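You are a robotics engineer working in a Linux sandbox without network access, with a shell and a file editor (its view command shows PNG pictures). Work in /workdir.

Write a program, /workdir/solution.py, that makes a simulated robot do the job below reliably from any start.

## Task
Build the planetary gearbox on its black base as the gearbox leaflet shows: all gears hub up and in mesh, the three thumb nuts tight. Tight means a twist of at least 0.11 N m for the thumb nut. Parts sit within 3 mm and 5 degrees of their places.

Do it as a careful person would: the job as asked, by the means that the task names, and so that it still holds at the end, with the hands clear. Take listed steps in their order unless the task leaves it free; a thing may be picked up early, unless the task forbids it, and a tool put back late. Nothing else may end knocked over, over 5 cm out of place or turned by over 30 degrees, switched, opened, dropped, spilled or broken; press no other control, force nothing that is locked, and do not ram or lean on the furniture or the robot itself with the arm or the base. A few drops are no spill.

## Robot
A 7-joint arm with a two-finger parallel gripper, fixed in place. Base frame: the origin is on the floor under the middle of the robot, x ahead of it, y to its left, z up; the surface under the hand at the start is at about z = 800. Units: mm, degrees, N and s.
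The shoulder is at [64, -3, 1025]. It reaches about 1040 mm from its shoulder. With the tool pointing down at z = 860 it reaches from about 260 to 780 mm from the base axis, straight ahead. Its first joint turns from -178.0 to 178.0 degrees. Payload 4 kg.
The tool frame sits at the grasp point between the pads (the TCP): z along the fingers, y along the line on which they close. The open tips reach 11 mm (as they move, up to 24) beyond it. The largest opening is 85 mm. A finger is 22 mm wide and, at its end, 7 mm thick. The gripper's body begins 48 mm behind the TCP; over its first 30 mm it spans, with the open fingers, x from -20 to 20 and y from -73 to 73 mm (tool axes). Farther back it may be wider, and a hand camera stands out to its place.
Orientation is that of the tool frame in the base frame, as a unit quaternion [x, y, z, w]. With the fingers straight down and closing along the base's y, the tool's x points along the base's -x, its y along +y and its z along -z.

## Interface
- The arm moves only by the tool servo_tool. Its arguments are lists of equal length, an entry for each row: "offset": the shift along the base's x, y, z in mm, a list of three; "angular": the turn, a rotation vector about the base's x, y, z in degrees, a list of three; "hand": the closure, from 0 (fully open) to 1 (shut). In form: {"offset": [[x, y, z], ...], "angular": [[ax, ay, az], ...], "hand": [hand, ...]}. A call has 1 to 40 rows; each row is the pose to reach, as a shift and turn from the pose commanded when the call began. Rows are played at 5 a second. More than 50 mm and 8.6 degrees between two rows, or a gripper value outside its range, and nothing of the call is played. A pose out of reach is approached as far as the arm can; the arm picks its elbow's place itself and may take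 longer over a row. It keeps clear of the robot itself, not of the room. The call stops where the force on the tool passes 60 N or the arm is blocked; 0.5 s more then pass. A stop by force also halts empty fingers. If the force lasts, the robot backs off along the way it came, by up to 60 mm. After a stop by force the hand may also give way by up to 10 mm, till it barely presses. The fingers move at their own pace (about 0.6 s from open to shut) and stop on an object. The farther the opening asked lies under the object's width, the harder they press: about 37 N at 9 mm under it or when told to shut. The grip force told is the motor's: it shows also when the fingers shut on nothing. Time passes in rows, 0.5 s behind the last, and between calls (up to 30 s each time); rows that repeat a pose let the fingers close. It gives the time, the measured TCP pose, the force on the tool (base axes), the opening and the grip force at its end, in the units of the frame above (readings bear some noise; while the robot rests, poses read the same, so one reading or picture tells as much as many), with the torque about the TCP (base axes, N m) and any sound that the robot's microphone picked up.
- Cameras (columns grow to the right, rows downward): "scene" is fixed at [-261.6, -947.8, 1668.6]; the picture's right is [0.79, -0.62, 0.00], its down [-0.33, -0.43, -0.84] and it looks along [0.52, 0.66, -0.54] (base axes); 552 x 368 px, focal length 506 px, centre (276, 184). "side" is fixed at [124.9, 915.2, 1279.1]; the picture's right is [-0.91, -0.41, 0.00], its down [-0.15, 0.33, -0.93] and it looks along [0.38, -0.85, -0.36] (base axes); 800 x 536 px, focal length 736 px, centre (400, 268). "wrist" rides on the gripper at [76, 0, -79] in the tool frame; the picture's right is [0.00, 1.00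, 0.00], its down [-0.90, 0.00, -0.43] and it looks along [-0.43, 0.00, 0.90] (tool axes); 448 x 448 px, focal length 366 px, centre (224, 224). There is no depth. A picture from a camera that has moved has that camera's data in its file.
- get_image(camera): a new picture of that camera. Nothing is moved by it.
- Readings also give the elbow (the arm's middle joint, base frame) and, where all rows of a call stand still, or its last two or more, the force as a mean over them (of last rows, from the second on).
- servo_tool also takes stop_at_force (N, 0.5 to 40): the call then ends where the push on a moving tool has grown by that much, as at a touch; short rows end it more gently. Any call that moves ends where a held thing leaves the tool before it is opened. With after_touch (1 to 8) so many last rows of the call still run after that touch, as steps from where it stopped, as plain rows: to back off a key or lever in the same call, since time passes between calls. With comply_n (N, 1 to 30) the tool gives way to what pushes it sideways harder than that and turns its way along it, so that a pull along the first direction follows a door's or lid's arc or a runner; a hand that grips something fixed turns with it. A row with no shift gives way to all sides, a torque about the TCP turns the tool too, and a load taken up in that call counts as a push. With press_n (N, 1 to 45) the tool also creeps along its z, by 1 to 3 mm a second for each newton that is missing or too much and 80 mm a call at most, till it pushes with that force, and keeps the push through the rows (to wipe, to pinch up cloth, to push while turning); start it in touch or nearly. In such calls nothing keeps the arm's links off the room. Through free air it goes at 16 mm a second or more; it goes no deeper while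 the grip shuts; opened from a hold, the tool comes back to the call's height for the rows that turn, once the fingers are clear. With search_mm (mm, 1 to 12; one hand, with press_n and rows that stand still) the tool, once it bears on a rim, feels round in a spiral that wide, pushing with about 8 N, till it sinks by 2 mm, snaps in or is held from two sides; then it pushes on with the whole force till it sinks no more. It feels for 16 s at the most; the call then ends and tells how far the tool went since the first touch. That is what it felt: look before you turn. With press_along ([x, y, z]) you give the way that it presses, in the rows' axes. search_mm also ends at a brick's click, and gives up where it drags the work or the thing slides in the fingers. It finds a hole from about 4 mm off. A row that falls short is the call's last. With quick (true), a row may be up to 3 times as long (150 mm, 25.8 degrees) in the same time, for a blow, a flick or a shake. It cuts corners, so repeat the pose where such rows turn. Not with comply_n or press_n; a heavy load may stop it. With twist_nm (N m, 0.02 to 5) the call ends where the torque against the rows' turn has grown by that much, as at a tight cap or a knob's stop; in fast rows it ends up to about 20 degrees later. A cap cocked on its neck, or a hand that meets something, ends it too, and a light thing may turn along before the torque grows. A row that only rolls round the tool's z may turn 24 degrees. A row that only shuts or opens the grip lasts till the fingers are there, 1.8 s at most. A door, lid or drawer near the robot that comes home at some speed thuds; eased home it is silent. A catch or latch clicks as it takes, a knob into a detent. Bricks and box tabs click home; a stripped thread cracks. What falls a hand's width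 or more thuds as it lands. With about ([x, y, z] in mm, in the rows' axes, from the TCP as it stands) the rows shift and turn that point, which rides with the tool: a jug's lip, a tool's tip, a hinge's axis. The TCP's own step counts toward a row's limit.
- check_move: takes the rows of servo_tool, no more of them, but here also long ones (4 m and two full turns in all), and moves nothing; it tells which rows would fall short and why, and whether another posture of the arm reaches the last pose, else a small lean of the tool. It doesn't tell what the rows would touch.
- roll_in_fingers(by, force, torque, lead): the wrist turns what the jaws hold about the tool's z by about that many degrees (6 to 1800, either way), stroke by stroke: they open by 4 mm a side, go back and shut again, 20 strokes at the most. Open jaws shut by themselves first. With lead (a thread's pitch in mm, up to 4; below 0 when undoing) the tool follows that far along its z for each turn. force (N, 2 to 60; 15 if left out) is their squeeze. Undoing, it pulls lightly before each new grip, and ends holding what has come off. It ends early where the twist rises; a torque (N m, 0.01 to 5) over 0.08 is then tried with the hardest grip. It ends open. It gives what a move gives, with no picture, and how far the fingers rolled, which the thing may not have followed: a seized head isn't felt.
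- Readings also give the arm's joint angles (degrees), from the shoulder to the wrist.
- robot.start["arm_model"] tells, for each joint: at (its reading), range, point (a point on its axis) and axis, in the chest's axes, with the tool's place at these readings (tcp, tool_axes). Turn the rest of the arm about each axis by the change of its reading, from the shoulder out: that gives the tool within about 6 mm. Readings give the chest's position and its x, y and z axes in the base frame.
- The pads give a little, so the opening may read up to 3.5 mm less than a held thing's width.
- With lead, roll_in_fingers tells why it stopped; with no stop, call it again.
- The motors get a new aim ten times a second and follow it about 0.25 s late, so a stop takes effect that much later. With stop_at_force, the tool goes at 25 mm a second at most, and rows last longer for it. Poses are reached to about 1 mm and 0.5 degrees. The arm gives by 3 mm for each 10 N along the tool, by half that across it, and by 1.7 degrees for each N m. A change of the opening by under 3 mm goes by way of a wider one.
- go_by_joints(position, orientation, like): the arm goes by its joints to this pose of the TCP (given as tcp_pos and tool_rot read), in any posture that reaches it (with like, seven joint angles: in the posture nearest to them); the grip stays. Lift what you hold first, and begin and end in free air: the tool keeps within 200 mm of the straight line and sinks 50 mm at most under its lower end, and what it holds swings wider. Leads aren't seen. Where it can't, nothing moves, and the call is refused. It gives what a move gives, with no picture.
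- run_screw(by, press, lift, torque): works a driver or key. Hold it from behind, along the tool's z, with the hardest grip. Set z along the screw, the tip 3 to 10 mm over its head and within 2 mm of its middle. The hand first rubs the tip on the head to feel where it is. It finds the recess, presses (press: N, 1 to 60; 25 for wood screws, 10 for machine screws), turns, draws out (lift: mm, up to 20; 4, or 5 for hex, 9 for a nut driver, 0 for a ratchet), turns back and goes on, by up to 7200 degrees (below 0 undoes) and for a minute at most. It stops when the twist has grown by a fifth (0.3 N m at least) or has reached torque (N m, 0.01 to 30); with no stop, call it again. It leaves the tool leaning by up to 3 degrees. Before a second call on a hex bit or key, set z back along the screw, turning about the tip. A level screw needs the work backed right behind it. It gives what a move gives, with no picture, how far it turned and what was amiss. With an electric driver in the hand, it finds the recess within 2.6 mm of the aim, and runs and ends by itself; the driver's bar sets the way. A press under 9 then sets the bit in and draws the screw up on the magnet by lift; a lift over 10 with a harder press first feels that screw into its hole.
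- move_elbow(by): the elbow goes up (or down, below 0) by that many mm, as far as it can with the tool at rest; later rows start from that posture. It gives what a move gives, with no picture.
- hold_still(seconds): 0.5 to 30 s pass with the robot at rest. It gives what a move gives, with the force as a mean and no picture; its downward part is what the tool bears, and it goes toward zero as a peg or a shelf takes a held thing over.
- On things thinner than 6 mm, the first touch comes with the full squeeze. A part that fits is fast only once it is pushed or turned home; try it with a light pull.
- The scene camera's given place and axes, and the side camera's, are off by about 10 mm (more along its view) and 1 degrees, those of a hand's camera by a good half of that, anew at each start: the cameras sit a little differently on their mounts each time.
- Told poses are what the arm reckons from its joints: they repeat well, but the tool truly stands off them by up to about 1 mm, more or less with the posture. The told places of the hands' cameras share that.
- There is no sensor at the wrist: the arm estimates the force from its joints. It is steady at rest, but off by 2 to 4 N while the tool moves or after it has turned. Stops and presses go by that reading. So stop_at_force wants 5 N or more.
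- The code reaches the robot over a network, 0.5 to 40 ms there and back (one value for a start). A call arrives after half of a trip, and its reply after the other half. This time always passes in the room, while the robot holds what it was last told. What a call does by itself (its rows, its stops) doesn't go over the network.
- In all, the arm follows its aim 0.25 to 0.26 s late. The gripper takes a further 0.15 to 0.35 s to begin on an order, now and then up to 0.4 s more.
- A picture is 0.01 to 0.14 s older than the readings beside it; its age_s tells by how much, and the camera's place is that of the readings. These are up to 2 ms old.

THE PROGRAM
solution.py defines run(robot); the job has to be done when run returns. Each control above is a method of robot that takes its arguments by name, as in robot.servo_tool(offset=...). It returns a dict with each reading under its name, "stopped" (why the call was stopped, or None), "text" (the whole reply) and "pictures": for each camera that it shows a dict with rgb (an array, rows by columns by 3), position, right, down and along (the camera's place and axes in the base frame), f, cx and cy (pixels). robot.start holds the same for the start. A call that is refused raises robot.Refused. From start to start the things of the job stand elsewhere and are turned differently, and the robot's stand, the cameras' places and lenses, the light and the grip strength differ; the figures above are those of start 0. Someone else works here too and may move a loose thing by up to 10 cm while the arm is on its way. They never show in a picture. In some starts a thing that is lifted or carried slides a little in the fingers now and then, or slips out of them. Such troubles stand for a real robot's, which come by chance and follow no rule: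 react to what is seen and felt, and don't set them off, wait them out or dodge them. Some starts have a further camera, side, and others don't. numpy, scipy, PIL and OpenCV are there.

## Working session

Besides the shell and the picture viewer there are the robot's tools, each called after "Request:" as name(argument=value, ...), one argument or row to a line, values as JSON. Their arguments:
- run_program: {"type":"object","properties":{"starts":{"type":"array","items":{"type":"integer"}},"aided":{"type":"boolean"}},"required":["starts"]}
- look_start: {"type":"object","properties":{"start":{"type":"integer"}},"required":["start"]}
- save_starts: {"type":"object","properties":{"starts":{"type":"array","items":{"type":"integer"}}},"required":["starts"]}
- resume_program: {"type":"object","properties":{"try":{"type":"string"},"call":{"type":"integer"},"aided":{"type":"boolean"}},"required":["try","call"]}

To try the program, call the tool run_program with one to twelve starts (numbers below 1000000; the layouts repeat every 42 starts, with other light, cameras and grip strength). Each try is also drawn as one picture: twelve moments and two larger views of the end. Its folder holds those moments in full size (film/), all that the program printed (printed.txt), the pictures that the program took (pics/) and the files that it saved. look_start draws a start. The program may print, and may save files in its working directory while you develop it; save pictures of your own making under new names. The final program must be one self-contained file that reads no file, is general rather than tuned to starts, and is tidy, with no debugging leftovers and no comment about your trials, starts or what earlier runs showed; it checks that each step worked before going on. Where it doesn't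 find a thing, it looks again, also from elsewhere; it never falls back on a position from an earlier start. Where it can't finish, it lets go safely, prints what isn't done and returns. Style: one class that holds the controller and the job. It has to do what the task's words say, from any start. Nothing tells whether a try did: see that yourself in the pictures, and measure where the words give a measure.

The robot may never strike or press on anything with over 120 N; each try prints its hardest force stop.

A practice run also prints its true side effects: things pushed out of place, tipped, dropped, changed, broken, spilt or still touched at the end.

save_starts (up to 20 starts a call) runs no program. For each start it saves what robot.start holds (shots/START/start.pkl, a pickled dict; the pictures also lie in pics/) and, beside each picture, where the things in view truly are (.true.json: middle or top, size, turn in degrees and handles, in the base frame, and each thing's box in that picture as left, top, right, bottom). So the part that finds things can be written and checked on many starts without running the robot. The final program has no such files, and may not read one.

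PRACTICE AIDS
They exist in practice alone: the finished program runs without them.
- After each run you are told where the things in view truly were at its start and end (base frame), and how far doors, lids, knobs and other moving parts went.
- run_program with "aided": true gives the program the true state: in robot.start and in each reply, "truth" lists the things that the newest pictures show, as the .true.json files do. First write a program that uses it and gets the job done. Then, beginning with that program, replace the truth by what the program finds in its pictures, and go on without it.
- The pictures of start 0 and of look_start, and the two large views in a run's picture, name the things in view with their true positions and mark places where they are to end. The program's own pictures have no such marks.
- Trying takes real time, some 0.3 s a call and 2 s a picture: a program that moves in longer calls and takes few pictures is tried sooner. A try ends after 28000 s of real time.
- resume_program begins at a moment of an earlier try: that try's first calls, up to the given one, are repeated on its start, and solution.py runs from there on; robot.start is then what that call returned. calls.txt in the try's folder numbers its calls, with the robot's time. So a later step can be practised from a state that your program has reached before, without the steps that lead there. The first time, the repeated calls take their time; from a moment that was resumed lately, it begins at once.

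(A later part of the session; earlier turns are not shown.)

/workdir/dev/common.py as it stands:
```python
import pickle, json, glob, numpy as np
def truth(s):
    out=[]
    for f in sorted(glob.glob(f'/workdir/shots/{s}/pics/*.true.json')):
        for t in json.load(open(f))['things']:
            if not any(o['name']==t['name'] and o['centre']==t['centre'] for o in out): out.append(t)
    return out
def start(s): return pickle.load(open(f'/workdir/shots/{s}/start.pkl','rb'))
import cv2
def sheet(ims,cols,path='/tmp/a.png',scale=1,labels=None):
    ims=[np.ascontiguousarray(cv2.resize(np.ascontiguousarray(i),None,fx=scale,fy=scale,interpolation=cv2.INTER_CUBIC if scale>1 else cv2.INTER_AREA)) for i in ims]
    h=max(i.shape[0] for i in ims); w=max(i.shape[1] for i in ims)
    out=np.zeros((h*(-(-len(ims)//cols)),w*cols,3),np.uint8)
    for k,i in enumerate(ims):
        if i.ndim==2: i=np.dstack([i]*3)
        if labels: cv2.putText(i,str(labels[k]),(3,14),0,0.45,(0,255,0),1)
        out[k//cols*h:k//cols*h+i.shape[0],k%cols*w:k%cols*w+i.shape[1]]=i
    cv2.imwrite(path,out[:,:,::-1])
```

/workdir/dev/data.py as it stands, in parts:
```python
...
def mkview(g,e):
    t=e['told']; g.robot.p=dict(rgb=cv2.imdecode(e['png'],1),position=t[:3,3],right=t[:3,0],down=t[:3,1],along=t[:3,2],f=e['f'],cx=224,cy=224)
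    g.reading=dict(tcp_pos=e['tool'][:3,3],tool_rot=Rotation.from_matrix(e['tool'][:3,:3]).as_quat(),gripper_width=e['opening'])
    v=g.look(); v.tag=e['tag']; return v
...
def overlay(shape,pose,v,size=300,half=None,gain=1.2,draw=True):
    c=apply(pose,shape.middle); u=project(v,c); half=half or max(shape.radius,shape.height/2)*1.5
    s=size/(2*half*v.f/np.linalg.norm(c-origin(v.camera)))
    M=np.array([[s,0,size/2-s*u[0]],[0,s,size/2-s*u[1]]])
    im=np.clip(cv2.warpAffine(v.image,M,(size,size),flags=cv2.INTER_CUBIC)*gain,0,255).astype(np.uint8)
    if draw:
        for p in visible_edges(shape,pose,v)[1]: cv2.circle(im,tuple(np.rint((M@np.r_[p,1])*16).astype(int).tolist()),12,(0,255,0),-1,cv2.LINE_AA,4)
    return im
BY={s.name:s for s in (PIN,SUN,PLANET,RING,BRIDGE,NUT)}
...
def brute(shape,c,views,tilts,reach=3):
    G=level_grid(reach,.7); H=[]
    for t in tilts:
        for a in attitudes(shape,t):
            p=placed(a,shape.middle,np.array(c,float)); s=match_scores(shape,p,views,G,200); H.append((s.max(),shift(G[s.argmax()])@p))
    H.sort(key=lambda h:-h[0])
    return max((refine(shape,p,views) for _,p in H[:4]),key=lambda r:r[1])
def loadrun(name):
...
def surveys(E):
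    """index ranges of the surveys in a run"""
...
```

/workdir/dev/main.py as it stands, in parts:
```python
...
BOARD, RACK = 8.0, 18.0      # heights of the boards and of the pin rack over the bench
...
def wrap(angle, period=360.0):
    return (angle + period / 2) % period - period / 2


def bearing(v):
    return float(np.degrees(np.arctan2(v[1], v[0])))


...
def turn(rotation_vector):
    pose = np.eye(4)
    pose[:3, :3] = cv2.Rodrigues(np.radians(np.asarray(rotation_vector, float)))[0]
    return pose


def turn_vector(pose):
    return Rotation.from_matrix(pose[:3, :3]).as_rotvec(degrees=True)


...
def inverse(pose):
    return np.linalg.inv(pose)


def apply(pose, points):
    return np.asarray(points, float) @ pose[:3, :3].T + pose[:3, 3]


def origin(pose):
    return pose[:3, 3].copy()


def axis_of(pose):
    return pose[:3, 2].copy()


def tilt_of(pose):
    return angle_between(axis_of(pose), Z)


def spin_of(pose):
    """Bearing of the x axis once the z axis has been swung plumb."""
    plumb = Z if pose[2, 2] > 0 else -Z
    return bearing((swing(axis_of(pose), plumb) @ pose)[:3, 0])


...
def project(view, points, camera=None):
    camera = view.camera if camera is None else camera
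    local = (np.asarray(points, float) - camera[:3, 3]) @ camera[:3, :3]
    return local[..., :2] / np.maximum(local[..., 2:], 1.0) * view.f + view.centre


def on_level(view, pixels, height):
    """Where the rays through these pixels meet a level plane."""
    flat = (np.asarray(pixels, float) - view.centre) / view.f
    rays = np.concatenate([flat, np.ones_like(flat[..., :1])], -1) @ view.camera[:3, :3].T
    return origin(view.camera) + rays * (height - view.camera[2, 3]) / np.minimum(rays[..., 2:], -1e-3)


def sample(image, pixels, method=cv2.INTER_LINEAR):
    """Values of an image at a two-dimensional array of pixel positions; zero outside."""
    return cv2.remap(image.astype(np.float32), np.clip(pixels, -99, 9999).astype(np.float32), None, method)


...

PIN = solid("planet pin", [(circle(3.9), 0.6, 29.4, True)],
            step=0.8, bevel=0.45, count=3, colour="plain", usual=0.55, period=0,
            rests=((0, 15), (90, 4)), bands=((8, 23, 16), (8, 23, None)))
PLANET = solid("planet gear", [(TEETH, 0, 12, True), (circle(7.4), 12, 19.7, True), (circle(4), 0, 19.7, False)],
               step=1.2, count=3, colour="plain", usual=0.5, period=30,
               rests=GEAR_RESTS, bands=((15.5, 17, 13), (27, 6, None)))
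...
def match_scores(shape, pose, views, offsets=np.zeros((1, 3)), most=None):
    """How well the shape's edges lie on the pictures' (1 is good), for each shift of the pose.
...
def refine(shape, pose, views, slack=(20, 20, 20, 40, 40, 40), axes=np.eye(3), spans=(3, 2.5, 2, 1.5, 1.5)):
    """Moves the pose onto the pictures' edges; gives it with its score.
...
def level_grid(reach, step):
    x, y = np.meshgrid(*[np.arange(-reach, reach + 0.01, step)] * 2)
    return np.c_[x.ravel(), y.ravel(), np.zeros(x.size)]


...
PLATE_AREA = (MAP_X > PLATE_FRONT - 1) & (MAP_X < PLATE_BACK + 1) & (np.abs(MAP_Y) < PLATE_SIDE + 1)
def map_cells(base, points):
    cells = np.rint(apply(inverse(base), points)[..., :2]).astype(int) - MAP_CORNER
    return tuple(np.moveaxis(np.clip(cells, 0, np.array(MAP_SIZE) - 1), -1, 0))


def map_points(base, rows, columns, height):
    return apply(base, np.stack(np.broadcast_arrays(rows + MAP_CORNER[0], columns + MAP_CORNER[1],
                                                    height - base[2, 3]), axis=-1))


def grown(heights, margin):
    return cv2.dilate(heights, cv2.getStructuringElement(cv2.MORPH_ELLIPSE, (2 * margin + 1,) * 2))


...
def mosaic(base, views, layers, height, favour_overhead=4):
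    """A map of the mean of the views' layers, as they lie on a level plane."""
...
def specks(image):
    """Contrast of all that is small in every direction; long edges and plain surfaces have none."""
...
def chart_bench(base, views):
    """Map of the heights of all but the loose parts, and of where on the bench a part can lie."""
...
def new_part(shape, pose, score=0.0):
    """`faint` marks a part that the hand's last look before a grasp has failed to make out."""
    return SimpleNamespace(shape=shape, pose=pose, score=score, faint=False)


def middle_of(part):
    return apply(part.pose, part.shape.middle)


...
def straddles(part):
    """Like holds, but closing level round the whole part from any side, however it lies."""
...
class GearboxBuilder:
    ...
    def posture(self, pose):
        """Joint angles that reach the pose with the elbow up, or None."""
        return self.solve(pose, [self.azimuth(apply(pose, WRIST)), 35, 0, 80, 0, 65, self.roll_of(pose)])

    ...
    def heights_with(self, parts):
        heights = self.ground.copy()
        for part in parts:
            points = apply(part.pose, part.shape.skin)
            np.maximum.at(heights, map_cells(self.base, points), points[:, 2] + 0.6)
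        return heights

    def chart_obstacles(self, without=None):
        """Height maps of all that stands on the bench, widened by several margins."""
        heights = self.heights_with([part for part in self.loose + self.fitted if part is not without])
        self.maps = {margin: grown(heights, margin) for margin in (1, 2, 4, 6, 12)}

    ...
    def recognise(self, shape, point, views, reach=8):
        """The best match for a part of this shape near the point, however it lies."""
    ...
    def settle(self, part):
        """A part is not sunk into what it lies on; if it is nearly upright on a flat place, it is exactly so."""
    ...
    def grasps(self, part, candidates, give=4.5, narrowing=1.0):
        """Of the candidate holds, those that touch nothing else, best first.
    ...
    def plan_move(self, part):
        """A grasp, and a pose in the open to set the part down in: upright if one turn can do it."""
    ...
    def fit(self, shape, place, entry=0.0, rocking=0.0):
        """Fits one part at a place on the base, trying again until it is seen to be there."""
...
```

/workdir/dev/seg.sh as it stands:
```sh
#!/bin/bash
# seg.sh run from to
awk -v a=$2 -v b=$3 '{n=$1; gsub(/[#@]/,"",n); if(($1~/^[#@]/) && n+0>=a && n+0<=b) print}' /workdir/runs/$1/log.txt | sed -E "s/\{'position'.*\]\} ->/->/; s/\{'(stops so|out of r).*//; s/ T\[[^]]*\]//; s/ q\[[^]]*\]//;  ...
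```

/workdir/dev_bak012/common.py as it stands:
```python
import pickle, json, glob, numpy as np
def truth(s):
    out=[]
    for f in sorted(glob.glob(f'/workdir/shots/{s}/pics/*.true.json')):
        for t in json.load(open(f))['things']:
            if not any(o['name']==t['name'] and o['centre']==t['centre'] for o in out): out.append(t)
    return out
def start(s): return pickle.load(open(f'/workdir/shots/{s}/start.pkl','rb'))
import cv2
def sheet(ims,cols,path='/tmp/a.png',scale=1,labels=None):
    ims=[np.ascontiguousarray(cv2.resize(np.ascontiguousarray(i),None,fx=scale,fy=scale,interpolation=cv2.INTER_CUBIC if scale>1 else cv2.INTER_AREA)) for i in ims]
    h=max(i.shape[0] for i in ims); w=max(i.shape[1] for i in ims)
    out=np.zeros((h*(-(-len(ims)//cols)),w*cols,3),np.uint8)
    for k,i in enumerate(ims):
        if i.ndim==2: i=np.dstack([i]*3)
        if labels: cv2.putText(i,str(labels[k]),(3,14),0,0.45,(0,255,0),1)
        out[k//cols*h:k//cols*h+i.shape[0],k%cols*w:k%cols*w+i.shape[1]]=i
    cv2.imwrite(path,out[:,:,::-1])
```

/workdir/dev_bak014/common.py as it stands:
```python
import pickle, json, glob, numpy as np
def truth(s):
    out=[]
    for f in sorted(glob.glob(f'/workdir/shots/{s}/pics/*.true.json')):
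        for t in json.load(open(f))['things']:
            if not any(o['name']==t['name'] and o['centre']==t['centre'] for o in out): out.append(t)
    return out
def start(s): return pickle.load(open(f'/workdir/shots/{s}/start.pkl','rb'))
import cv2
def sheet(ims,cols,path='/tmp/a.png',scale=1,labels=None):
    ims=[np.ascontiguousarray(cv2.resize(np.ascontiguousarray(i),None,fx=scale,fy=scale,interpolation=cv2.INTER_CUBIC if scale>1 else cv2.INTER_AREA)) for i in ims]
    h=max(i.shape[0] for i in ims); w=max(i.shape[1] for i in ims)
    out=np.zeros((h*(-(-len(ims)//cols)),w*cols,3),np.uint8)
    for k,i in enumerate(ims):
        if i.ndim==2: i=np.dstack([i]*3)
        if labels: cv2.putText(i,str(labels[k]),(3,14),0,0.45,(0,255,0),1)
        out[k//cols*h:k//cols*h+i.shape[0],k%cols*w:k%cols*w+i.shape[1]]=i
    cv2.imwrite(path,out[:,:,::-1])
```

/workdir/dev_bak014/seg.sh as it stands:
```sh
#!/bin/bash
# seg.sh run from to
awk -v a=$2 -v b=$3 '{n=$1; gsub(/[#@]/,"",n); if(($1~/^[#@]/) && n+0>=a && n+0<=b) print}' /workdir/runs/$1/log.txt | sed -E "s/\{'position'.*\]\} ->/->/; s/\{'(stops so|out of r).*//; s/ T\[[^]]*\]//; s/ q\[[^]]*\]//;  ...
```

```bash
cd /workdir/dev; export OMP_NUM_THREADS=1 OPENBLAS_NUM_THREADS=1; cp -r /workdir/dev /workdir/dev_bak015; cat >> data.py <<'E'
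def state(name,k):
    """builder as after the survey that precedes view k (parts as logged at view k)"""
    g,E=loadrun(name); a,b=[s for s in surveys(E) if s[1]<=k][-1]
    g.base=E[b]['base']; V=[mkview(g,x) for x in E[a:b+1]]
    g.fitted=[new_part(BY[n],p,2) for n,p in E[b]['fitted']]
    g.ground,g.bench_top=chart_bench(g.base,V)
    g.floors=np.where(g.ground>g.bench+RACK+1,np.float32(g.bench),g.ground)
    on_plate = ndimage.binary_erosion(PLATE_AREA, iterations=2)
    g.floors[on_plate] = np.round(grown(g.heights_with(g.fitted), 4))[on_plate]
    g.loose=[new_part(BY[n],p,1) for n,p in E[k]['parts']]; g.chart_obstacles()
    g.reading=dict(g.reading); g.aim=g.tool; g.reading['joint angles']=g.posture(g.aim)
    return g,E,V
np.set_printoptions(precision=2,suppress=True,linewidth=200)
E
cat > t22.py <<'E'
from data import *
def seated(shape,pose,views):
    return max((refine(shape, pose @ turn(Z * spin), views, slack=(0.6, 0.6, 0.5, 0.1, 0.1, 5)) for spin in (range(-15, 15, 5) if shape.period else [0])), key=lambda fit: fit[1])
for n in '66 70 71 74 76 77'.split():
    g,E=loadrun('015_start'+n)
    for a,b in surveys(E):
        if b+1<len(E) and E[b+1]['tag']=='read_teeth':
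            V=[mkview(g,e) for e in E[a:a+4]]; v=mkview(g,E[b+1])
            print(n,a,[round(wrap(spin_of(seated(BY[nm],p,V)[0])-spin_of(seated(BY[nm],p,[v])[0]),30),1) for nm,p in E[a]['fitted'][3:7]])
E
cat > t23.py <<'E'
from data import *
g,E,V=state('015_start76',115)
print([(p.shape.name,middle_of(p),tilt_of(p.pose)) for p in g.loose if p.shape is PLANET])
ims=[]
for ks in ((115,116,117),(192,193,194)):
    W=[mkview(g,E[k]) for k in ks]
    c=[apply(p,PLANET.middle) for n,p in E[ks[0]]['parts'] if n=='planet gear'][0]
    for reach in (6,12):
        p=g.recognise(PLANET,c,W,reach); print(c,reach,middle_of(p),tilt_of(p.pose),p.score)
    ims+=[overlay(PLANET,p.pose,v) for v in W]
    pose,s=brute(PLANET,[448,-385,814],W,(80,90,100),4); print('brute',apply(pose,PLANET.middle),tilt_of(pose),s)
    print(np.unique(g.floors[map_cells(g.base,c+level_grid(18,2))],return_counts=True))
sheet(ims,3)
E
(python3 t22.py > /tmp/o1 &  python3 t23.py > /tmp/o2 2>&1; wait); cat /tmp/o1 /tmp/o2; grep -A8 "^@.*\(SURVEY\|INSPECT\)" ../runs/015_start76/log.txt | grep -v "#" | tail -42 | grep "planet\|SURV"
```

```text
66 144 [-0.4, 0.0, -1.2]
70 88 [-1.7, -0.7, -0.9]
71 199 [-0.6]
71 242 [0.0, 0.2]
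71 295 [0.1, 0.1, 0.3]
74 127 [-0.2, 0.1, 0.6]
76 77 [0.4]
77 113 [0.1, 0.2, 0.1]
[('planet gear', array([ 449.15, -392.66,  814.13]), 92.38633056258841)]
[ 449.15 -392.66  814.13] 6 [ 449.81 -393.    814.05] 90.13421286470516 0.5220702793244703
[ 449.15 -392.66  814.13] 12 [ 449.84 -393.02  814.06] 90.00515140337676 0.5212007480674133
brute [ 447.82 -385.58  813.95] 90.17255975655821 0.779885939222013
(array([800.83], dtype=float32), array([361]))
[ 449.26 -392.79  814.72] 6 [ 449.02 -390.91  812.92] 95.05236282594656 0.32914662462048005
[ 449.26 -392.79  814.72] 12 [ 447.64 -384.94  813.85] 89.82451037746526 0.62079803971036
brute [ 447.72 -384.77  813.94] 87.82488802321467 0.5852675229991113
(array([800.83], dtype=float32), array([361]))
      planet gear [ 439. -299.  819.] t92 s0.37
@414 v144 INSPECT False planet gear [ 439.37 -299.39  819.21] tilt 0.00 score 0.00 was 0.37
@463 v168 SURVEY 
      planet gear [ 901. -229.  812.] t65 s0.44
@466 v168 INSPECT False planet gear [ 900.73 -229.08  812.3 ] tilt 0.00 score 0.00 was 0.44
@516 v191 SURVEY 
      planet gear [ 449. -393.  815.] t92 s0.58
@528 v194 INSPECT False planet gear [ 449.02 -390.91  812.92] tilt 95.05 score 0.33 was 0.58
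@576 v218 SURVEY 
      planet gear [ 350. -376.  897.] t2 s0.34
@583 v221 INSPECT False planet gear [ 355.82 -380.38  894.02] tilt 6.21 score 0.32 was 0.34
```

View /tmp/a.png

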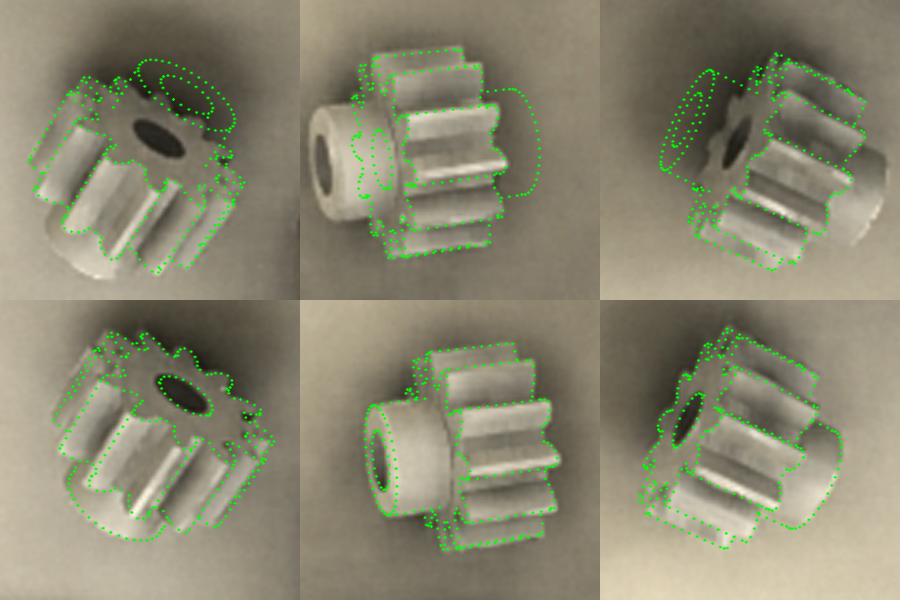

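```bash
cd /workdir/dev; export OMP_NUM_THREADS=1 OPENBLAS_NUM_THREADS=1; for n in 69 72; do grep -v "#" ../runs/015_start$n/log.txt | grep -v "CHECK_GRIP\|gear\|nut\|bridge" | awk '/DROP/{c++} {l[NR]=$0; if(/FIT/) last=NR} END{for(i=last;i<=NR;i++) print l[i]}' | grep -v "File\|^    [a-z]\|\^\^" | sed 's/planet pin//; s/  */ /g' | cut -c1-110 | head -70 | paste -sd'|' ; done; cat > t23.py <<'E'
from data import *
ims=[];lab=[]
for n,c,sets in (('69',[541,29,804],((186,187,188),(198,199,200))),('72',[482,132,804],((96,97,98),(211,212,213)))):
  g,E,V=state('015_start'+n,sets[0][0])
  for ks in sets:
    W=[mkview(g,E[k]) for k in ks]
    p=g.recognise(PIN,np.array(c,float),W,8); print(c,middle_of(p),tilt_of(p.pose),p.score)
    ims+=[overlay(PIN,p.pose,v,size=220) for v in W]; lab+=[f'{k} {match_scores(PIN,p.pose,[v])[0]:.2f}' for k,v in zip(ks,W)]
sheet(ims,6,labels=lab)
E
python3 t23.py
```

```text
@294 v108 FIT None|@307 v111 INSPECT False [536.38 248.03 832.41] tilt 1.88 score 0.54 was 0.86|@358 v134 SURVEY | [535. 249. 833.] t4 s0.86|@369 v137 INSPECT False [535.86 248.12 831.36] tilt 0.90 score 0.50 was 0.86|@419 v161 SURVEY | [535. 309. 833.] t2 s0.80 | [665. 201. 816.] t2 s0.78 | [668. 260. 816.] t3 s0.65 | [563. 19. 804.] t91 s0.63 | [ 400. -244. 823.] t0 s0.61 | [577. 57. 804.] t90 s0.56 | [667. 234. 816.] t1 s0.54 | [524. 99. 897.] t4 s0.54 | [540. 27. 804.] t90 s0.53 | [533. 19. 804.] t90 s0.47 | [536. 248. 832.] t1 s0.46 | [546. 193. 813.] t90 s0.45|@431 v164 INSPECT False [519.05 105.29 889.7 ] tilt 89.90 score 0.35 was 0.54|@442 v167 INSPECT False [535.54 308.46 831.97] tilt 0.38 score 0.54 was 0.80|@454 v170 INSPECT True [666.56 202.99 815.11] tilt 2.70 score 0.67 was 0.67|@463 v173 INSPECT False [667.69 261.24 816.01] tilt 1.88 score 0.44 was 0.65|@476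 v176 INSPECT False [556.14 25.69 815.34] tilt 1.13 score 0.34 was 0.63|@482 v179 INSPECT False [ 401.07 -243.52 812.04] tilt 90.73 score 0.48 was 0.61|@488 v182 INSPECT False [575.66 56.57 869.73] tilt 90.52 score 0.48 was 0.56|@498 v185 INSPECT False [665.68 231.24 815.93] tilt 1.02 score 0.47 was 0.54|@509 v188 INSPECT True [541.88 28.67 803.45] tilt 89.56 score 0.61 was 0.61|@520 v191 INSPECT False [532.69 18.74 804.43] tilt 90.20 score 0.34 was 0.47|@528 v194 INSPECT False [535.61 248.62 831.47] tilt 1.33 score 0.59 was 0.46|@536 v197 INSPECT False [546.55 193.95 815.56] tilt 2.34 score 0.23 was 0.45|@536 v197 PLAN_RESCUE (None, None) (log error) 'NoneType' object has no attribute 'hold'|@536 v197 PLAN_MOVE (None, None) (log error) 'NoneType' object has no attribute 'hold'|@536 v197 EMPTY_HAND None|@546 v200 INSPECT False [544.12 31.63 804.91] tilt 90.22 score 0.42 was 0.61|@597 v223 SURVEY | [490. 105. 881.] t1 s0.61 | [518. 110. 870.] t90 s0.60|@608 v226 INSPECT False [520.46 114.05 887.35] tilt 91.68 score 0.33 was 0.60|@618 v229 INSPECT False [489.58 105.11 880.47] tilt 1.68 score 0.46 was 0.61|@668 v253 SURVEY | [477. 106. 869.] t90 s0.46|@679 v256 INSPECT False [476.94 105.7 868.61] tilt 91.01 score 0.41 was 0.46|@679 v256 Traceback (most recent call last):| _fetch(self,shape,seats)|RuntimeError: harness: too many surveys|
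@238 v90 FIT None|@249 v93 INSPECT False [520.11 213.03 831.38] tilt 1.83 score 0.55 was 0.83|@255 v95 INSPECT True [668.83 63.62 815.41] tilt 3.15 score 0.91 was 0.91|@255 v95 PLAN_RESCUE (None, None) (log error) 'NoneType' object has no attribute 'hold'|@255 v95 PLAN_MOVE (None, None) (log error) 'NoneType' object has no attribute 'hold'|@255 v95 EMPTY_HAND None|@263 v98 INSPECT True [481.1 130.37 802.85] tilt 88.98 score 0.76 was 0.76|@273 v101 INSPECT False [530.35 151.28 822.52] tilt 0.46 score 0.12 was 0.50|@284 v104 INSPECT False [464.71 -33.48 803.62] tilt 90.25 score 0.37 was 0.49|@296 v107 INSPECT True [668.45 89.41 815.32] tilt 0.58 score 0.61 was 0.61|@305 v110 INSPECT False [675.78 115.15 803.77] tilt 90.55 score 0.43 was 0.47|@305 v110 PLAN_RESCUE [483.03 144.48 825.42] tilt 167.0 spin 79.0 width 29 cost 66.99|@305 v110 PLAN_MOVE [ 532.41 -186.81 833.98] tilt 167.0 spin 38.8 part [ 524.08 -210.86 812.15] tilt 89.0 spin|@312 v111 PICK False [481.77 131.16 803.84] pitch 82.54 roll 51.94 gap 6 w 35.10 0.10|@312 v111 EMPTY_HAND None|@325 v114 INSPECT False [669.74 90.07 815.01] tilt 1.00 score 0.56 was 0.61|@374 v138 SURVEY | [516. 60. 869.] t90 s0.50 | [ 569. -306. 810.] t89 s0.50|@386 v141 INSPECT False [519.78 63.18 868.36] tilt 90.28 score 0.25 was 0.50|@395 v144 INSPECT False [ 570.57 -308.4 822.51] tilt 0.64 score 0.22 was 0.50|@443 v168 SURVEY | [521. 273. 831.] t4 s0.76 | [479. -31. 804.] t90 s0.46|@450 v171 INSPECT False [520.32 273.42 830.94] tilt 1.83 score 0.45 was 0.76|@462 v174 INSPECT False [480.89 -32.11 804. ] tilt 89.60 score 0.39 was 0.46|@511 v198 SURVEY | [669. 63. 814.] t2 s0.83 | [668. 118. 816.] t6 s0.78 | [518. 333. 831.] t4 s0.74 | [467. 132. 804.] t91 s0.59 | [481. -32. 804.] t90 s0.54 | [484. 134. 804.] t90 s0.51 | [503. 132. 804.] t90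 s0.49 | [522. 273. 820.] t91 s0.47 | [516. 48. 868.] t89 s0.47 | [575. 6. 815.] t4 s0.46 | [402. -66. 811.] t90 s0.46|@523 v201 INSPECT False [521.47 53.57 891.22] tilt 88.70 score 0.34 was 0.47|@535 v204 INSPECT False [669.89 61.26 814.26] tilt 1.37 score 0.59 was 0.83|@544 v207 INSPECT False [669.04 118.64 814.95] tilt 0.74 score 0.50 was 0.78|@551 v210 INSPECT False [519.49 333.44 830.21] tilt 1.55 score 0.46 was 0.74|@556 v212 INSPECT True [481.25 131.28 803.48] tilt 89.83 score 0.98 was 0.98|@556 v212 PLAN_RESCUE (None, None) (log error) 'NoneType' object has no attribute 'hold'|@556 v212 PLAN_MOVE (None, None) (log error) 'NoneType' object has no attribute 'hold'|@556 v212 EMPTY_HAND None|@566 v215 INSPECT False [467.82 128.02 803.91] tilt 89.33 score 0.33 was 0.59|@576 v218 INSPECT False [502.42 137.37 804. ] tilt 89.73 score 0.32 was 0.49|@588 v221 INSPECT False [407.76 -69.57 811.81] tilt 90.07 score 0.35 was 0.46|@600 v224 INSPECT False [574.82 6.07 814.75] tilt 0.00 score 0.00 was 0.46|@609 v227 INSPECT False [519.68 273.94 830.68] tilt 1.16 score 0.44 was 0.47|@620 v230 INSPECT False [476.3 -31.63 804.07] tilt 90.23 score 0.40 was 0.54|@669 v254 SURVEY | [519. 213. 832.] t1 s0.79 | [490. 54. 879.] t6 s0.78 | [ 512. -313. 816.] t1 s0.66 | [809. 393. 815.] t2 s0.50 | [470. -30. 804.] t90 s0.47 | [677. 90. 815.] t1 s0.46|@678 v257 INSPECT False [488.41 53.84 879.32] tilt 0.62 score 0.45 was 0.78|@687 v260 INSPECT False [519.61 214.1 830.73] tilt 1.49 score 0.56 was 0.79|@696 v263 INSPECT False [ 515.92 -310.67 810.82] tilt 90.10 score 0.50 was 0.66|@705 v266 INSPECT False [816.94 395.18 814.83] tilt 0.93 score 0.14 was 0.50|@717 v269 INSPECT False [464.58 -33.51 803.7 ] tilt 90.25 score 0.40 was 0.47|@728 v272 INSPECT False [678.12 94.83 815.52] tilt 5.12 score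 0.58 was 0.46|@728 v272 Traceback (most recent call last):| _fetch(self,shape,seats)|RuntimeError: harness: too many surveys|
[541, 29, 804] [541.81  28.66 803.28] 89.49572258255051 0.6140847327919442
[541, 29, 804] [544.01  31.55 804.96] 90.0479698366022 0.4682362045929713
[482, 132, 804] [481.11 130.38 802.85] 88.95096373917688 0.7559538987574748
[482, 132, 804] [481.32 130.41 803.08] 90.40845708954532 0.8026494674687994
```

View /tmp/a.png

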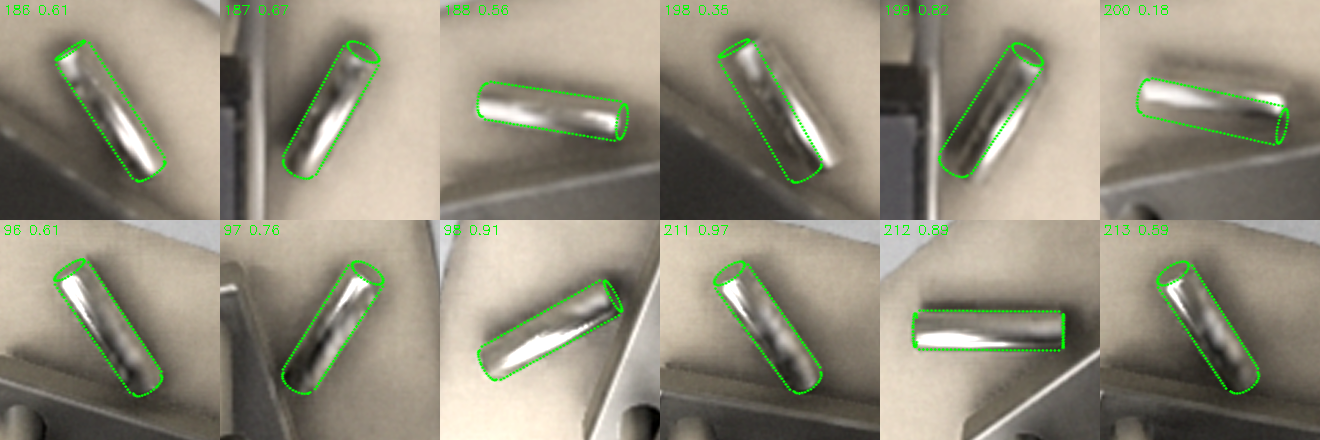

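```bash
cd /workdir/dev; export OMP_NUM_THREADS=1 OPENBLAS_NUM_THREADS=1; cat > t24.py <<'E'
from data import *
PIX=np.moveaxis(np.mgrid[:448,:448][::-1],0,-1)
def changes(view, earlier, bench):
    old = min(earlier, key=lambda o: np.linalg.norm(origin(o.camera) - origin(view.camera))+np.linalg.norm(turn_vector(o.camera@inverse(view.camera))))
    gaps=[]
    for level in (0,BOARD,RACK):
        px=project(old, on_level(view, PIX, bench+level))
        ok=sample(old.clear,px)*view.clear>0.99
        d=(np.sqrt(view.image.mean(2)+8)-np.sqrt(sample(old.image.mean(2),px)+8))*ok
        d=cv2.GaussianBlur(d,(0,0),1)-cv2.GaussianBlur(d,(0,0),12)
        gaps.append(cv2.GaussianBlur(np.abs(d),(0,0),2))
    return np.min(gaps,axis=0)
ims=[]
for n,idx in (('69',(3,4)),('72',(2,3)),('76',(2,3))):
    g,E=loadrun('015_start'+n); S=surveys(E); a,b=S[0]; V0=[mkview(g,x) for x in E[a:b+1]]
    for i in idx:
        a,b=S[i]; g,E,V=state('015_start'+n,b)
        h=(g.floors+5)[::2,::2]
        e1,e0=(mosaic(g.base,W,[specks(v.image) for v in W],h) for W in (V,V0))
        f1=cv2.GaussianBlur((e1-e0)*g.bench_top,(0,0),4)
        f2=cv2.GaussianBlur(mosaic(g.base,V,[changes(v,V0,g.bench) for v in V],h)*g.bench_top,(0,0),4)
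        for f in (f1,f2):
            pk=np.argwhere((f==cv2.dilate(f,np.ones((25,25))))&(f>0.02)); pk=pk[np.argsort(-f[tuple(pk.T)])[:6]]
            print(n,i,[(map_points(g.base,r,c,800)[:2].round().astype(int).tolist(),round(float(f[r,c]),2)) for r,c in pk])
            ims.append(np.clip(f[150:620]*400,0,255).astype(np.uint8))
sheet(ims,2,scale=0.5)
E
python3 t24.py
```

```text
69 3 [([493, 398], 1.26), ([534, 33], 0.35), ([500, 528], 0.17), ([540, 391], 0.12), ([471, -73], 0.11), ([477, 516], 0.1)]
69 3 [([482, 396], 1.48), ([522, 415], 1.43), ([539, 33], 1.33), ([498, 463], 1.02), ([531, 458], 0.91), ([607, 358], 0.87)]
69 4 [([492, 395], 1.3), ([534, 33], 0.39), ([427, -69], 0.35), ([520, -236], 0.33), ([676, 257], 0.33), ([577, -9], 0.3)]
69 4 [([403, -33], 1.35), ([402, -72], 1.34), ([480, 395], 1.3), ([427, -105], 1.15), ([530, 411], 1.13), ([538, 33], 0.95)]
72 2 [([487, 126], 0.41), ([522, 358], 0.19), ([408, 117], 0.18), ([389, 94], 0.1), ([809, 326], 0.07), ([328, -50], 0.06)]
72 2 [([478, 136], 1.23), ([557, 342], 1.22), ([403, 65], 1.17), ([602, -56], 1.14), ([358, 270], 0.36), ([398, 103], 0.35)]
72 3 [([791, 481], 0.57), ([474, 136], 0.39), ([377, -61], 0.38), ([611, -161], 0.37), ([369, 269], 0.26), ([689, 100], 0.18)]
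72 3 [([479, 135], 1.4), ([684, 115], 1.08), ([556, 342], 1.02), ([403, 64], 0.98), ([450, 290], 0.98), ([684, 67], 0.84)]
76 2 [([449, -399], 0.87), ([549, -184], 0.19), ([146, -398], 0.08), ([584, -189], 0.08), ([525, -247], 0.06), ([182, -352], 0.05)]
76 2 [([437, -94], 1.9), ([261, -326], 1.69), ([495, -383], 1.43), ([569, -232], 1.34), ([450, -399], 1.24), ([528, -301], 1.06)]
76 3 [([451, -400], 0.87), ([528, -600], 0.39), ([164, -389], 0.35), ([155, -350], 0.34), ([894, -233], 0.32), ([135, -372], 0.22)]
76 3 [([154, -351], 1.56), ([261, -326], 1.39), ([438, -93], 1.14), ([451, -400], 1.12), ([495, -382], 1.05), ([575, -241], 1.0)]
```

View /tmp/a.png

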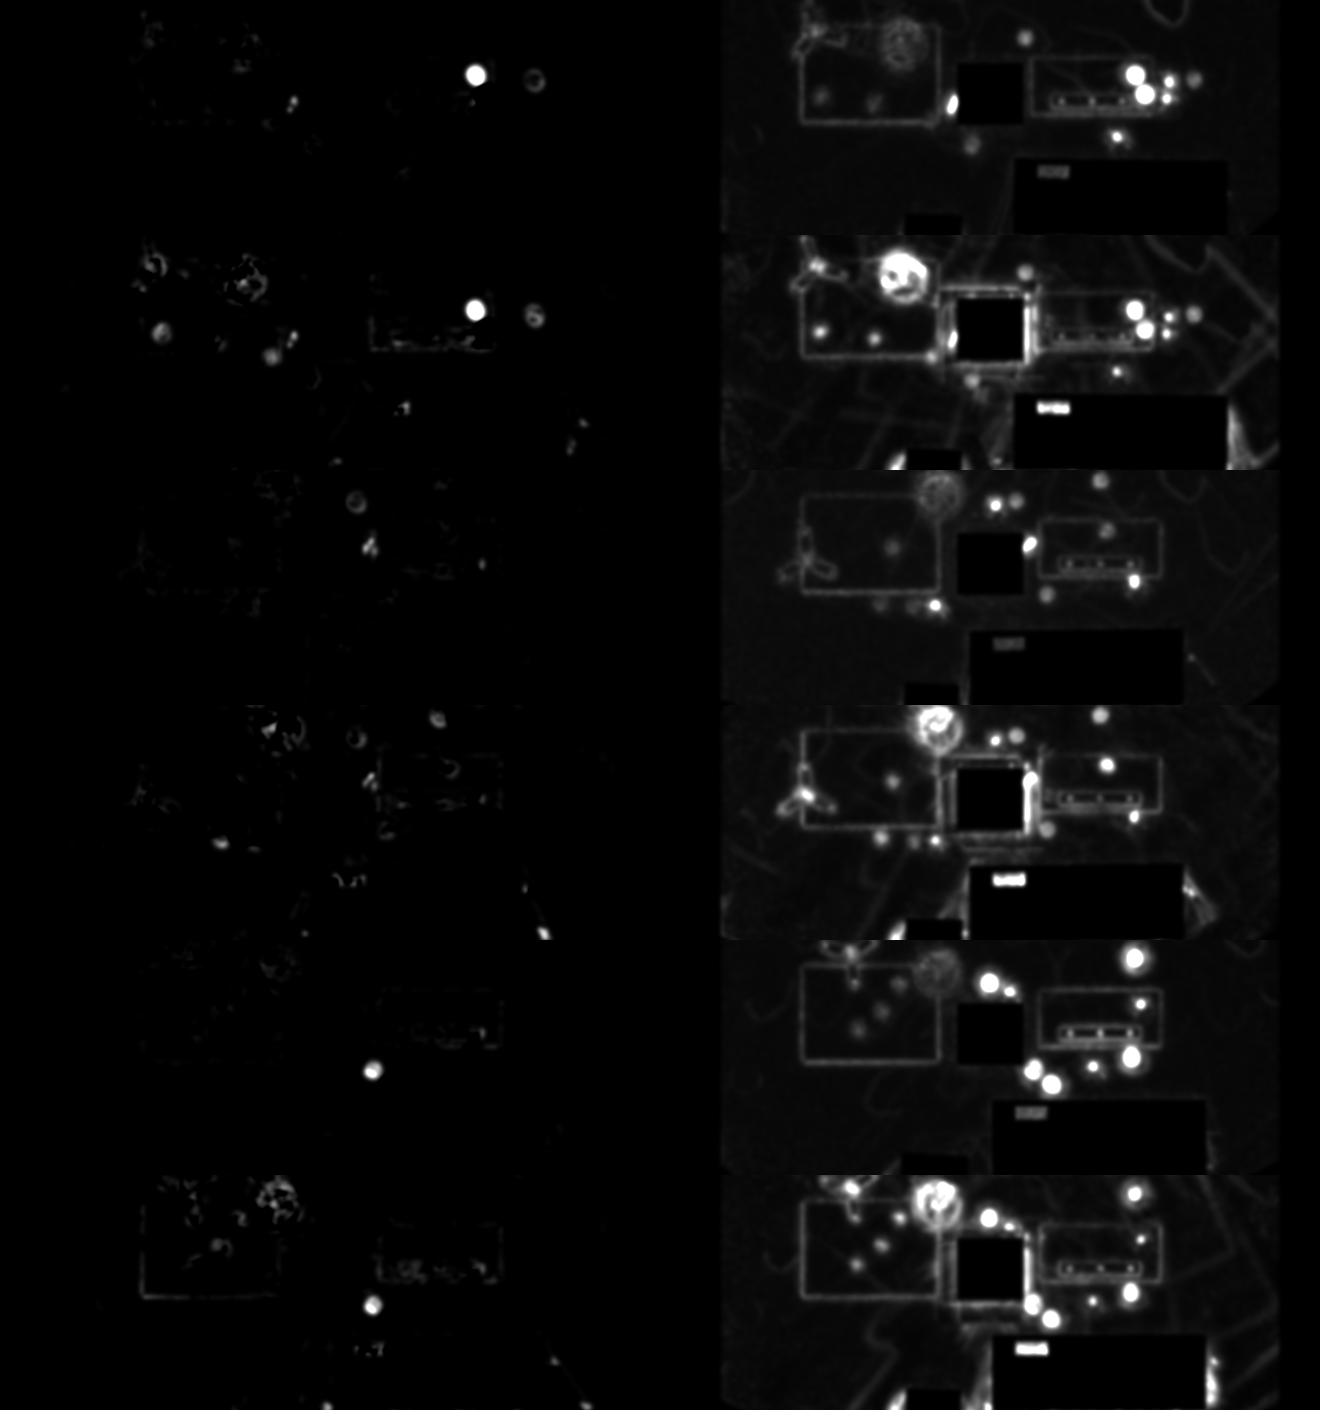

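```bash
cd /workdir/dev; export OMP_NUM_THREADS=1 OPENBLAS_NUM_THREADS=1; cat t17.py; ./seg.sh 015_start72 305 312; ./seg.sh 015_start73 228 240; cat > t25.py <<'E'
from data import *
ims=[]
for n,c,ks in (('69',[541,29,804],(186,187,188)),('72',[482,132,804],(96,97,98)),('72',[482,132,804],(211,212,213))):
    g,E,V=state('015_start'+n,ks[0]); W=[mkview(g,E[k]) for k in ks]
    p=g.recognise(PIN,np.array(c,float),W,8); g.settle(p)
    print('local',apply(inverse(g.base),middle_of(p)),bearing(axis_of(inverse(g.base)@p.pose)),[middle_of(q).round() for q in g.loose if np.linalg.norm(middle_of(q)-middle_of(p))<70])
    g.loose=[q for q in g.loose if q.shape is not PIN]; g.chart_obstacles()
    gr,t=g.plan_move(p); print(gr and (gr.width,gr.gap,gr.cost,180-tilt_of(p.pose@gr.hold),apply(inverse(g.base),origin(p.pose@gr.hold)),bearing((inverse(g.base)@p.pose@gr.hold)[:3,1])))
    for nar in (1,.85,.7,.55): print(nar,len(list(g.grasps(p,straddles(p),25,nar))))
    h=g.heights_with(g.loose+[p]); r,c=map_cells(g.base,middle_of(p)); ims.append(np.clip(np.sqrt(h[r-60:r+60,c-60:c+60]-g.bench+1)*23,0,255).astype(np.uint8))
sheet(ims,3,scale=3)
E
python3 t25.py
```

```text
# hemmed-in parts: is there a plan?
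from t15 import *
rng=np.random.default_rng(int(sys.argv[1])); R=collections.defaultdict(str)
for name in sys.argv[2:]:
    g=world(name); g.loose=[p for p in g.loose if p.score>.8]; g.chart_obstacles()
    for trial in range(22):
        sh,tilt,h=[(PIN,90,4),(PIN,90,4),(NUT,90,11),(NUT,180,7.3),(PLANET,0,10),(PLANET,90,13),(SUN,125,12),(NUT,47,10)][rng.integers(8)]
        wall='base' if trial%2 else 'board'
        mask=ndimage.binary_erosion(PLATE_AREA) if wall=='base' else ndimage.binary_erosion(np.abs(g.ground-g.bench-BOARD)<.5,iterations=2)
        D,I=ndimage.distance_transform_edt(~mask,return_indices=True)
        C=np.argwhere((np.abs(D-20)<.6)&(g.maps[12]<g.bench+1)&g.bench_top); c=C[rng.integers(len(C))]
        p0=map_points(g.base,c[0],c[1],g.bench+h); d=unit(map_points(g.base,*I[:,c[0],c[1]],g.bench+h)-p0)
        head=bearing(d) if rng.random()<.5 else rng.uniform(0,360)
        part=new_part(sh,placed(turn(Z*head)@turn(X*tilt),sh.middle,p0),1)
        while not mask[map_cells(g.base,apply(shift(.7*d)@part.pose,sh.skin))].any(): part.pose=shift(.5*d)@part.pose
        t=time.time(); gr,tg=g.plan_move(part)
        m=gr and apply(inverse(gr.hold),sh.middle)
        R[wall,sh.name,tilt]+=' X' if gr is None else ' o' if gr.give<10 else f' r({abs(m[0]):.0f},{g.clearance(part.pose@gr.hold,finger_points(gr.width+gr.gap)):.0f},{time.time()-t:.0f}s)'
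for k,v in sorted(R.items()): print(k,v)
@305 v110 INSPECT False planet pin [675.78 115.15 803.77] tilt 90.55 score 0.43 was 0.47
@305 v110 PLAN_RESCUE [483.03 144.48 825.42] tilt 167.0 spin 79.0 width 29 cost 66.99
@305 v110 PLAN_MOVE [ 532.41 -186.81 833.98] tilt 167.0 spin 38.8 part [ 524.08 -210.86 812.15] tilt 89.0 spin -41.7
 #306 581.8 servo 3r [0. 0. 0.] [-0. 0. -0.] -> [663.0, 141.6, 949.5] F[-0.6, 0.4, 0.4] w35.1/0.1 
 #307 583.6 go_by {} -> [485.0, 155.0, 872.9] F[1.2, -0.3, -1.3] w35.1/0.0 
 #309 584.6 servo 2r [ 0.32 -2.34 -13.64] [ 0. 0. -0.6] -> [485.5, 152.4, 858.7] F[0.3, 1.9, -1.4] w35.1/0.1 
 #310 586.9 servo 8r [ -1.54 -7.49 -33.13] [-0. 0. 0.] {'stop': 10} -> [484.9, 146.1, 832.5] F[0.1, -1.7, 0.5] w35.1/0.5 stopped in row 8: TOUCH 
 #311 588.2 servo 4r [-0.33 -1.58 -6.97] [-0. 0. 0.] {'stop': 10} -> [485.3, 146.1, 832.4] F[-0.9, 0.7, 0.4] w35.1/0.2 stopped in row 4: TOUCH 
 #312 589.6 servo 4r [ 1.86 9.04 39.99] [-0. 0. 0.] -> [487.7, 155.3, 872.7] F[-1.6, 1.4, -0.3] w35.1/0.1 
@312 v111 PICK False planet pin [481.77 131.16 803.84] pitch 82.54 roll 51.94 gap 6 w 35.10 0.10
@312 v111 EMPTY_HAND None
@228 v97 INSPECT True planet pin [640.4 -6.98 870.18] tilt 90.30 score 0.76 was 0.76
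@228 v97 PLAN_RESCUE [646.58 -13.02 892.21] tilt 180.0 spin -49.9 width 29 cost 55.72
@228 v97 PLAN_MOVE [ 570.38 -263.73 835.61] tilt 180.0 spin -75.9 part [ 553.34 -251.56 813.66] tilt 90.3 spin 174.8
 #229 420.1 servo 2r [0. 0. 8.83] [ 0. 0. -0.] -> [613.7, 9.7, 929.9] F[0.6, -2.1, -1.1] w85.3/0.0 
 #230 421.8 servo 3r [0. 0. 0.] [ 0. 0. -0.] -> [613.7, 9.7, 929.7] F[0.8, -2.1, -1.0] w40.3/0.0 
 #231 423.1 servo 4r [ 0. 0. 45.] [ 0. 0. -0.] -> [614.1, 9.6, 975.0] F[1.0, 0.2, 0.2] w40.3/0.2 
 #232 424.9 go_by {} -> [639.9, -1.6, 970.9] F[2.1, -1.9, -0.6] w40.3/0.0 
 #233 426.8 go_by {} -> [646.6, -12.8, 974.6] F[3.2, 0.6, 1.1] w40.3/0.1 
 #234 427.9 servo 3r [ 0. 0. -34.68] [ 0. 0. -0.] -> [646.7, -13.2, 940.0] F[2.8, -0.9, 0.6] w40.3/0.1 
 #236 428.8 servo 2r [ -0.09 0.2 -14.01] [-0. 0. 1.] -> [646.5, -13.0, 926.6] F[1.8, 0.5, 0.4] w40.3/0.1 
 #237 430.9 servo 8r [ -0. -0. -34.] [-0. 0. -0.] {'stop': 10} -> [646.4, -12.9, 892.2] F[1.0, -1.6, -0.5] w40.3/0.0 
 #238 432.4 servo 3r [0. 0. 0.] [-0. 0. -0.] -> [642.8, -20.0, 891.7] F[-6.4, -7.0, 1.3] w8.1/31.0 
@239 v99 CHECK_GRIP planet pin [-0.35 -0.21 -0. ] [-0. -0.01 1.46] -0.34
 #240 434.6 servo 8r [ 0. 0. 30.] [-0. 0. -0.] {'stop': 20} -> [643.0, -17.7, 918.5] F[-7.3, -6.0, -4.3] w8.1/30.7 
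@240 v99 PICK True planet pin [640.2 -6.9 870.17] pitch 90.30 roll -47.51 gap 11 w 8.10 30.70
local [ 28.36 -75.95 -61.3 ] 156.34503410676308 [array([575., -13., 814.]), array([540.,  27., 804.]), array([533.,  19., 804.])]
(29, 11, np.float64(52.183473224322306), 0.0, array([ 28.47, -84.59, -39.28]), -173.6549658932369)
1 0
0.85 0
0.7 3
0.55 16
local [-31.16  76.66 -61.3 ] 139.1334047861301 [array([479., 129., 804.]), array([529., 157., 810.])]
(29, 6, np.float64(64.72690474113116), 13.0, array([-29.26,  90.77, -39.73]), -10.866595213869939)
1 0
0.85 0
0.7 0
0.55 3
local [-30.94  76.69 -61.3 ] 138.63694331149694 [array([467., 132., 804.]), array([484., 134., 804.]), array([503., 132., 804.])]
(26, 11, np.float64(67.61537987237239), 12.999999999999972, array([-32.51,  90.87, -39.61]), 3.6369433114969487)
1 0
0.85 0
0.7 0
0.55 2
```

```bash
cd /workdir/dev; export OMP_NUM_THREADS=1 OPENBLAS_NUM_THREADS=1; cat > t26.py <<'E'
# collects inspections of parts that do not stand upright
from data import *
import re
C=[]
for d in sorted(glob.glob('/workdir/runs/01[2345]_*')):
    name=d.split('/')[-1]
    try: g,E=loadrun(name)
    except Exception as e: print(name,e); continue
    prev=-1
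    for l in open(d+'/log.txt'):
        m=re.match(r'@(\d+) v(\d+) ([A-Z_]+) ?(.*)',l)
        if not m: continue
        v=int(m[2])
        if m[3]=='INSPECT':
            q=re.match(r'(True|False) (.*) \[(.*)\] tilt (\S+) score (\S+)',m[4])
            if q and q[1]=='True' and float(q[4])>15:
                ks=[k for k in range(max(prev+1,v-2),v+1) if E[k]['tag']=='inspect']
                C.append((name,q[2],np.array(q[3].split(),float),float(q[4]),float(q[5]),ks))
        prev=v
C+=[('015_start76','planet gear',np.array([448,-385.5,814]),90,.5,ks) for ks in ((115,116,117),(192,193,194))]
C+=[('015_start69','planet pin',np.array([541.8,28.7,803.5]),90,.5,(198,199,200))]
pickle.dump(C,open('C.pkl','wb')); print(len(C))
import collections
D=collections.defaultdict(list)
for c in C: D[c[1],int(round(c[3]/30)*30)].append(c[4])
for k in sorted(D): print(k,sorted(D[k]))
E
python3 t26.py
```

```text
109
('planet gear', 30) [1.04, 1.13, 1.26, 1.29, 1.33, 1.34, 1.35, 1.36, 1.39, 1.41]
('planet gear', 90) [0.5, 0.5, 0.84, 0.86, 0.89, 0.93, 0.96, 0.97, 0.97, 1.01]
('planet gear', 120) [1.04, 1.16, 1.19]
('planet pin', 90) [0.5, 0.61, 0.68, 0.74, 0.76, 0.76, 0.76, 0.85, 0.86, 0.87, 0.89, 0.91, 0.91, 0.93, 0.98, 0.99, 0.99, 0.99, 1.01, 1.02, 1.03, 1.09, 1.16]
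('sun gear', 30) [1.4, 1.41, 1.42, 1.51]
('sun gear', 90) [1.24, 1.29]
('sun gear', 120) [1.11, 1.2, 1.57]
('thumb nut', 60) [0.86, 0.87, 0.93, 0.95]
('thumb nut', 90) [0.69, 0.71, 0.72, 0.73, 0.73, 0.73, 0.74, 0.74, 0.75, 0.77, 0.77, 0.78, 0.78, 0.78, 0.79, 0.8, 0.81, 0.81, 0.82, 0.83, 0.83, 0.83, 0.85, 0.85, 0.86, 0.86, 0.87, 0.87, 0.88]
('thumb nut', 180) [0.61, 0.69, 0.72, 0.87, 0.91, 0.92, 0.95, 0.95, 0.95, 0.95, 0.95, 0.98, 0.99, 0.99, 0.99, 1.0, 1.0, 1.0, 1.0, 1.01, 1.02]
```

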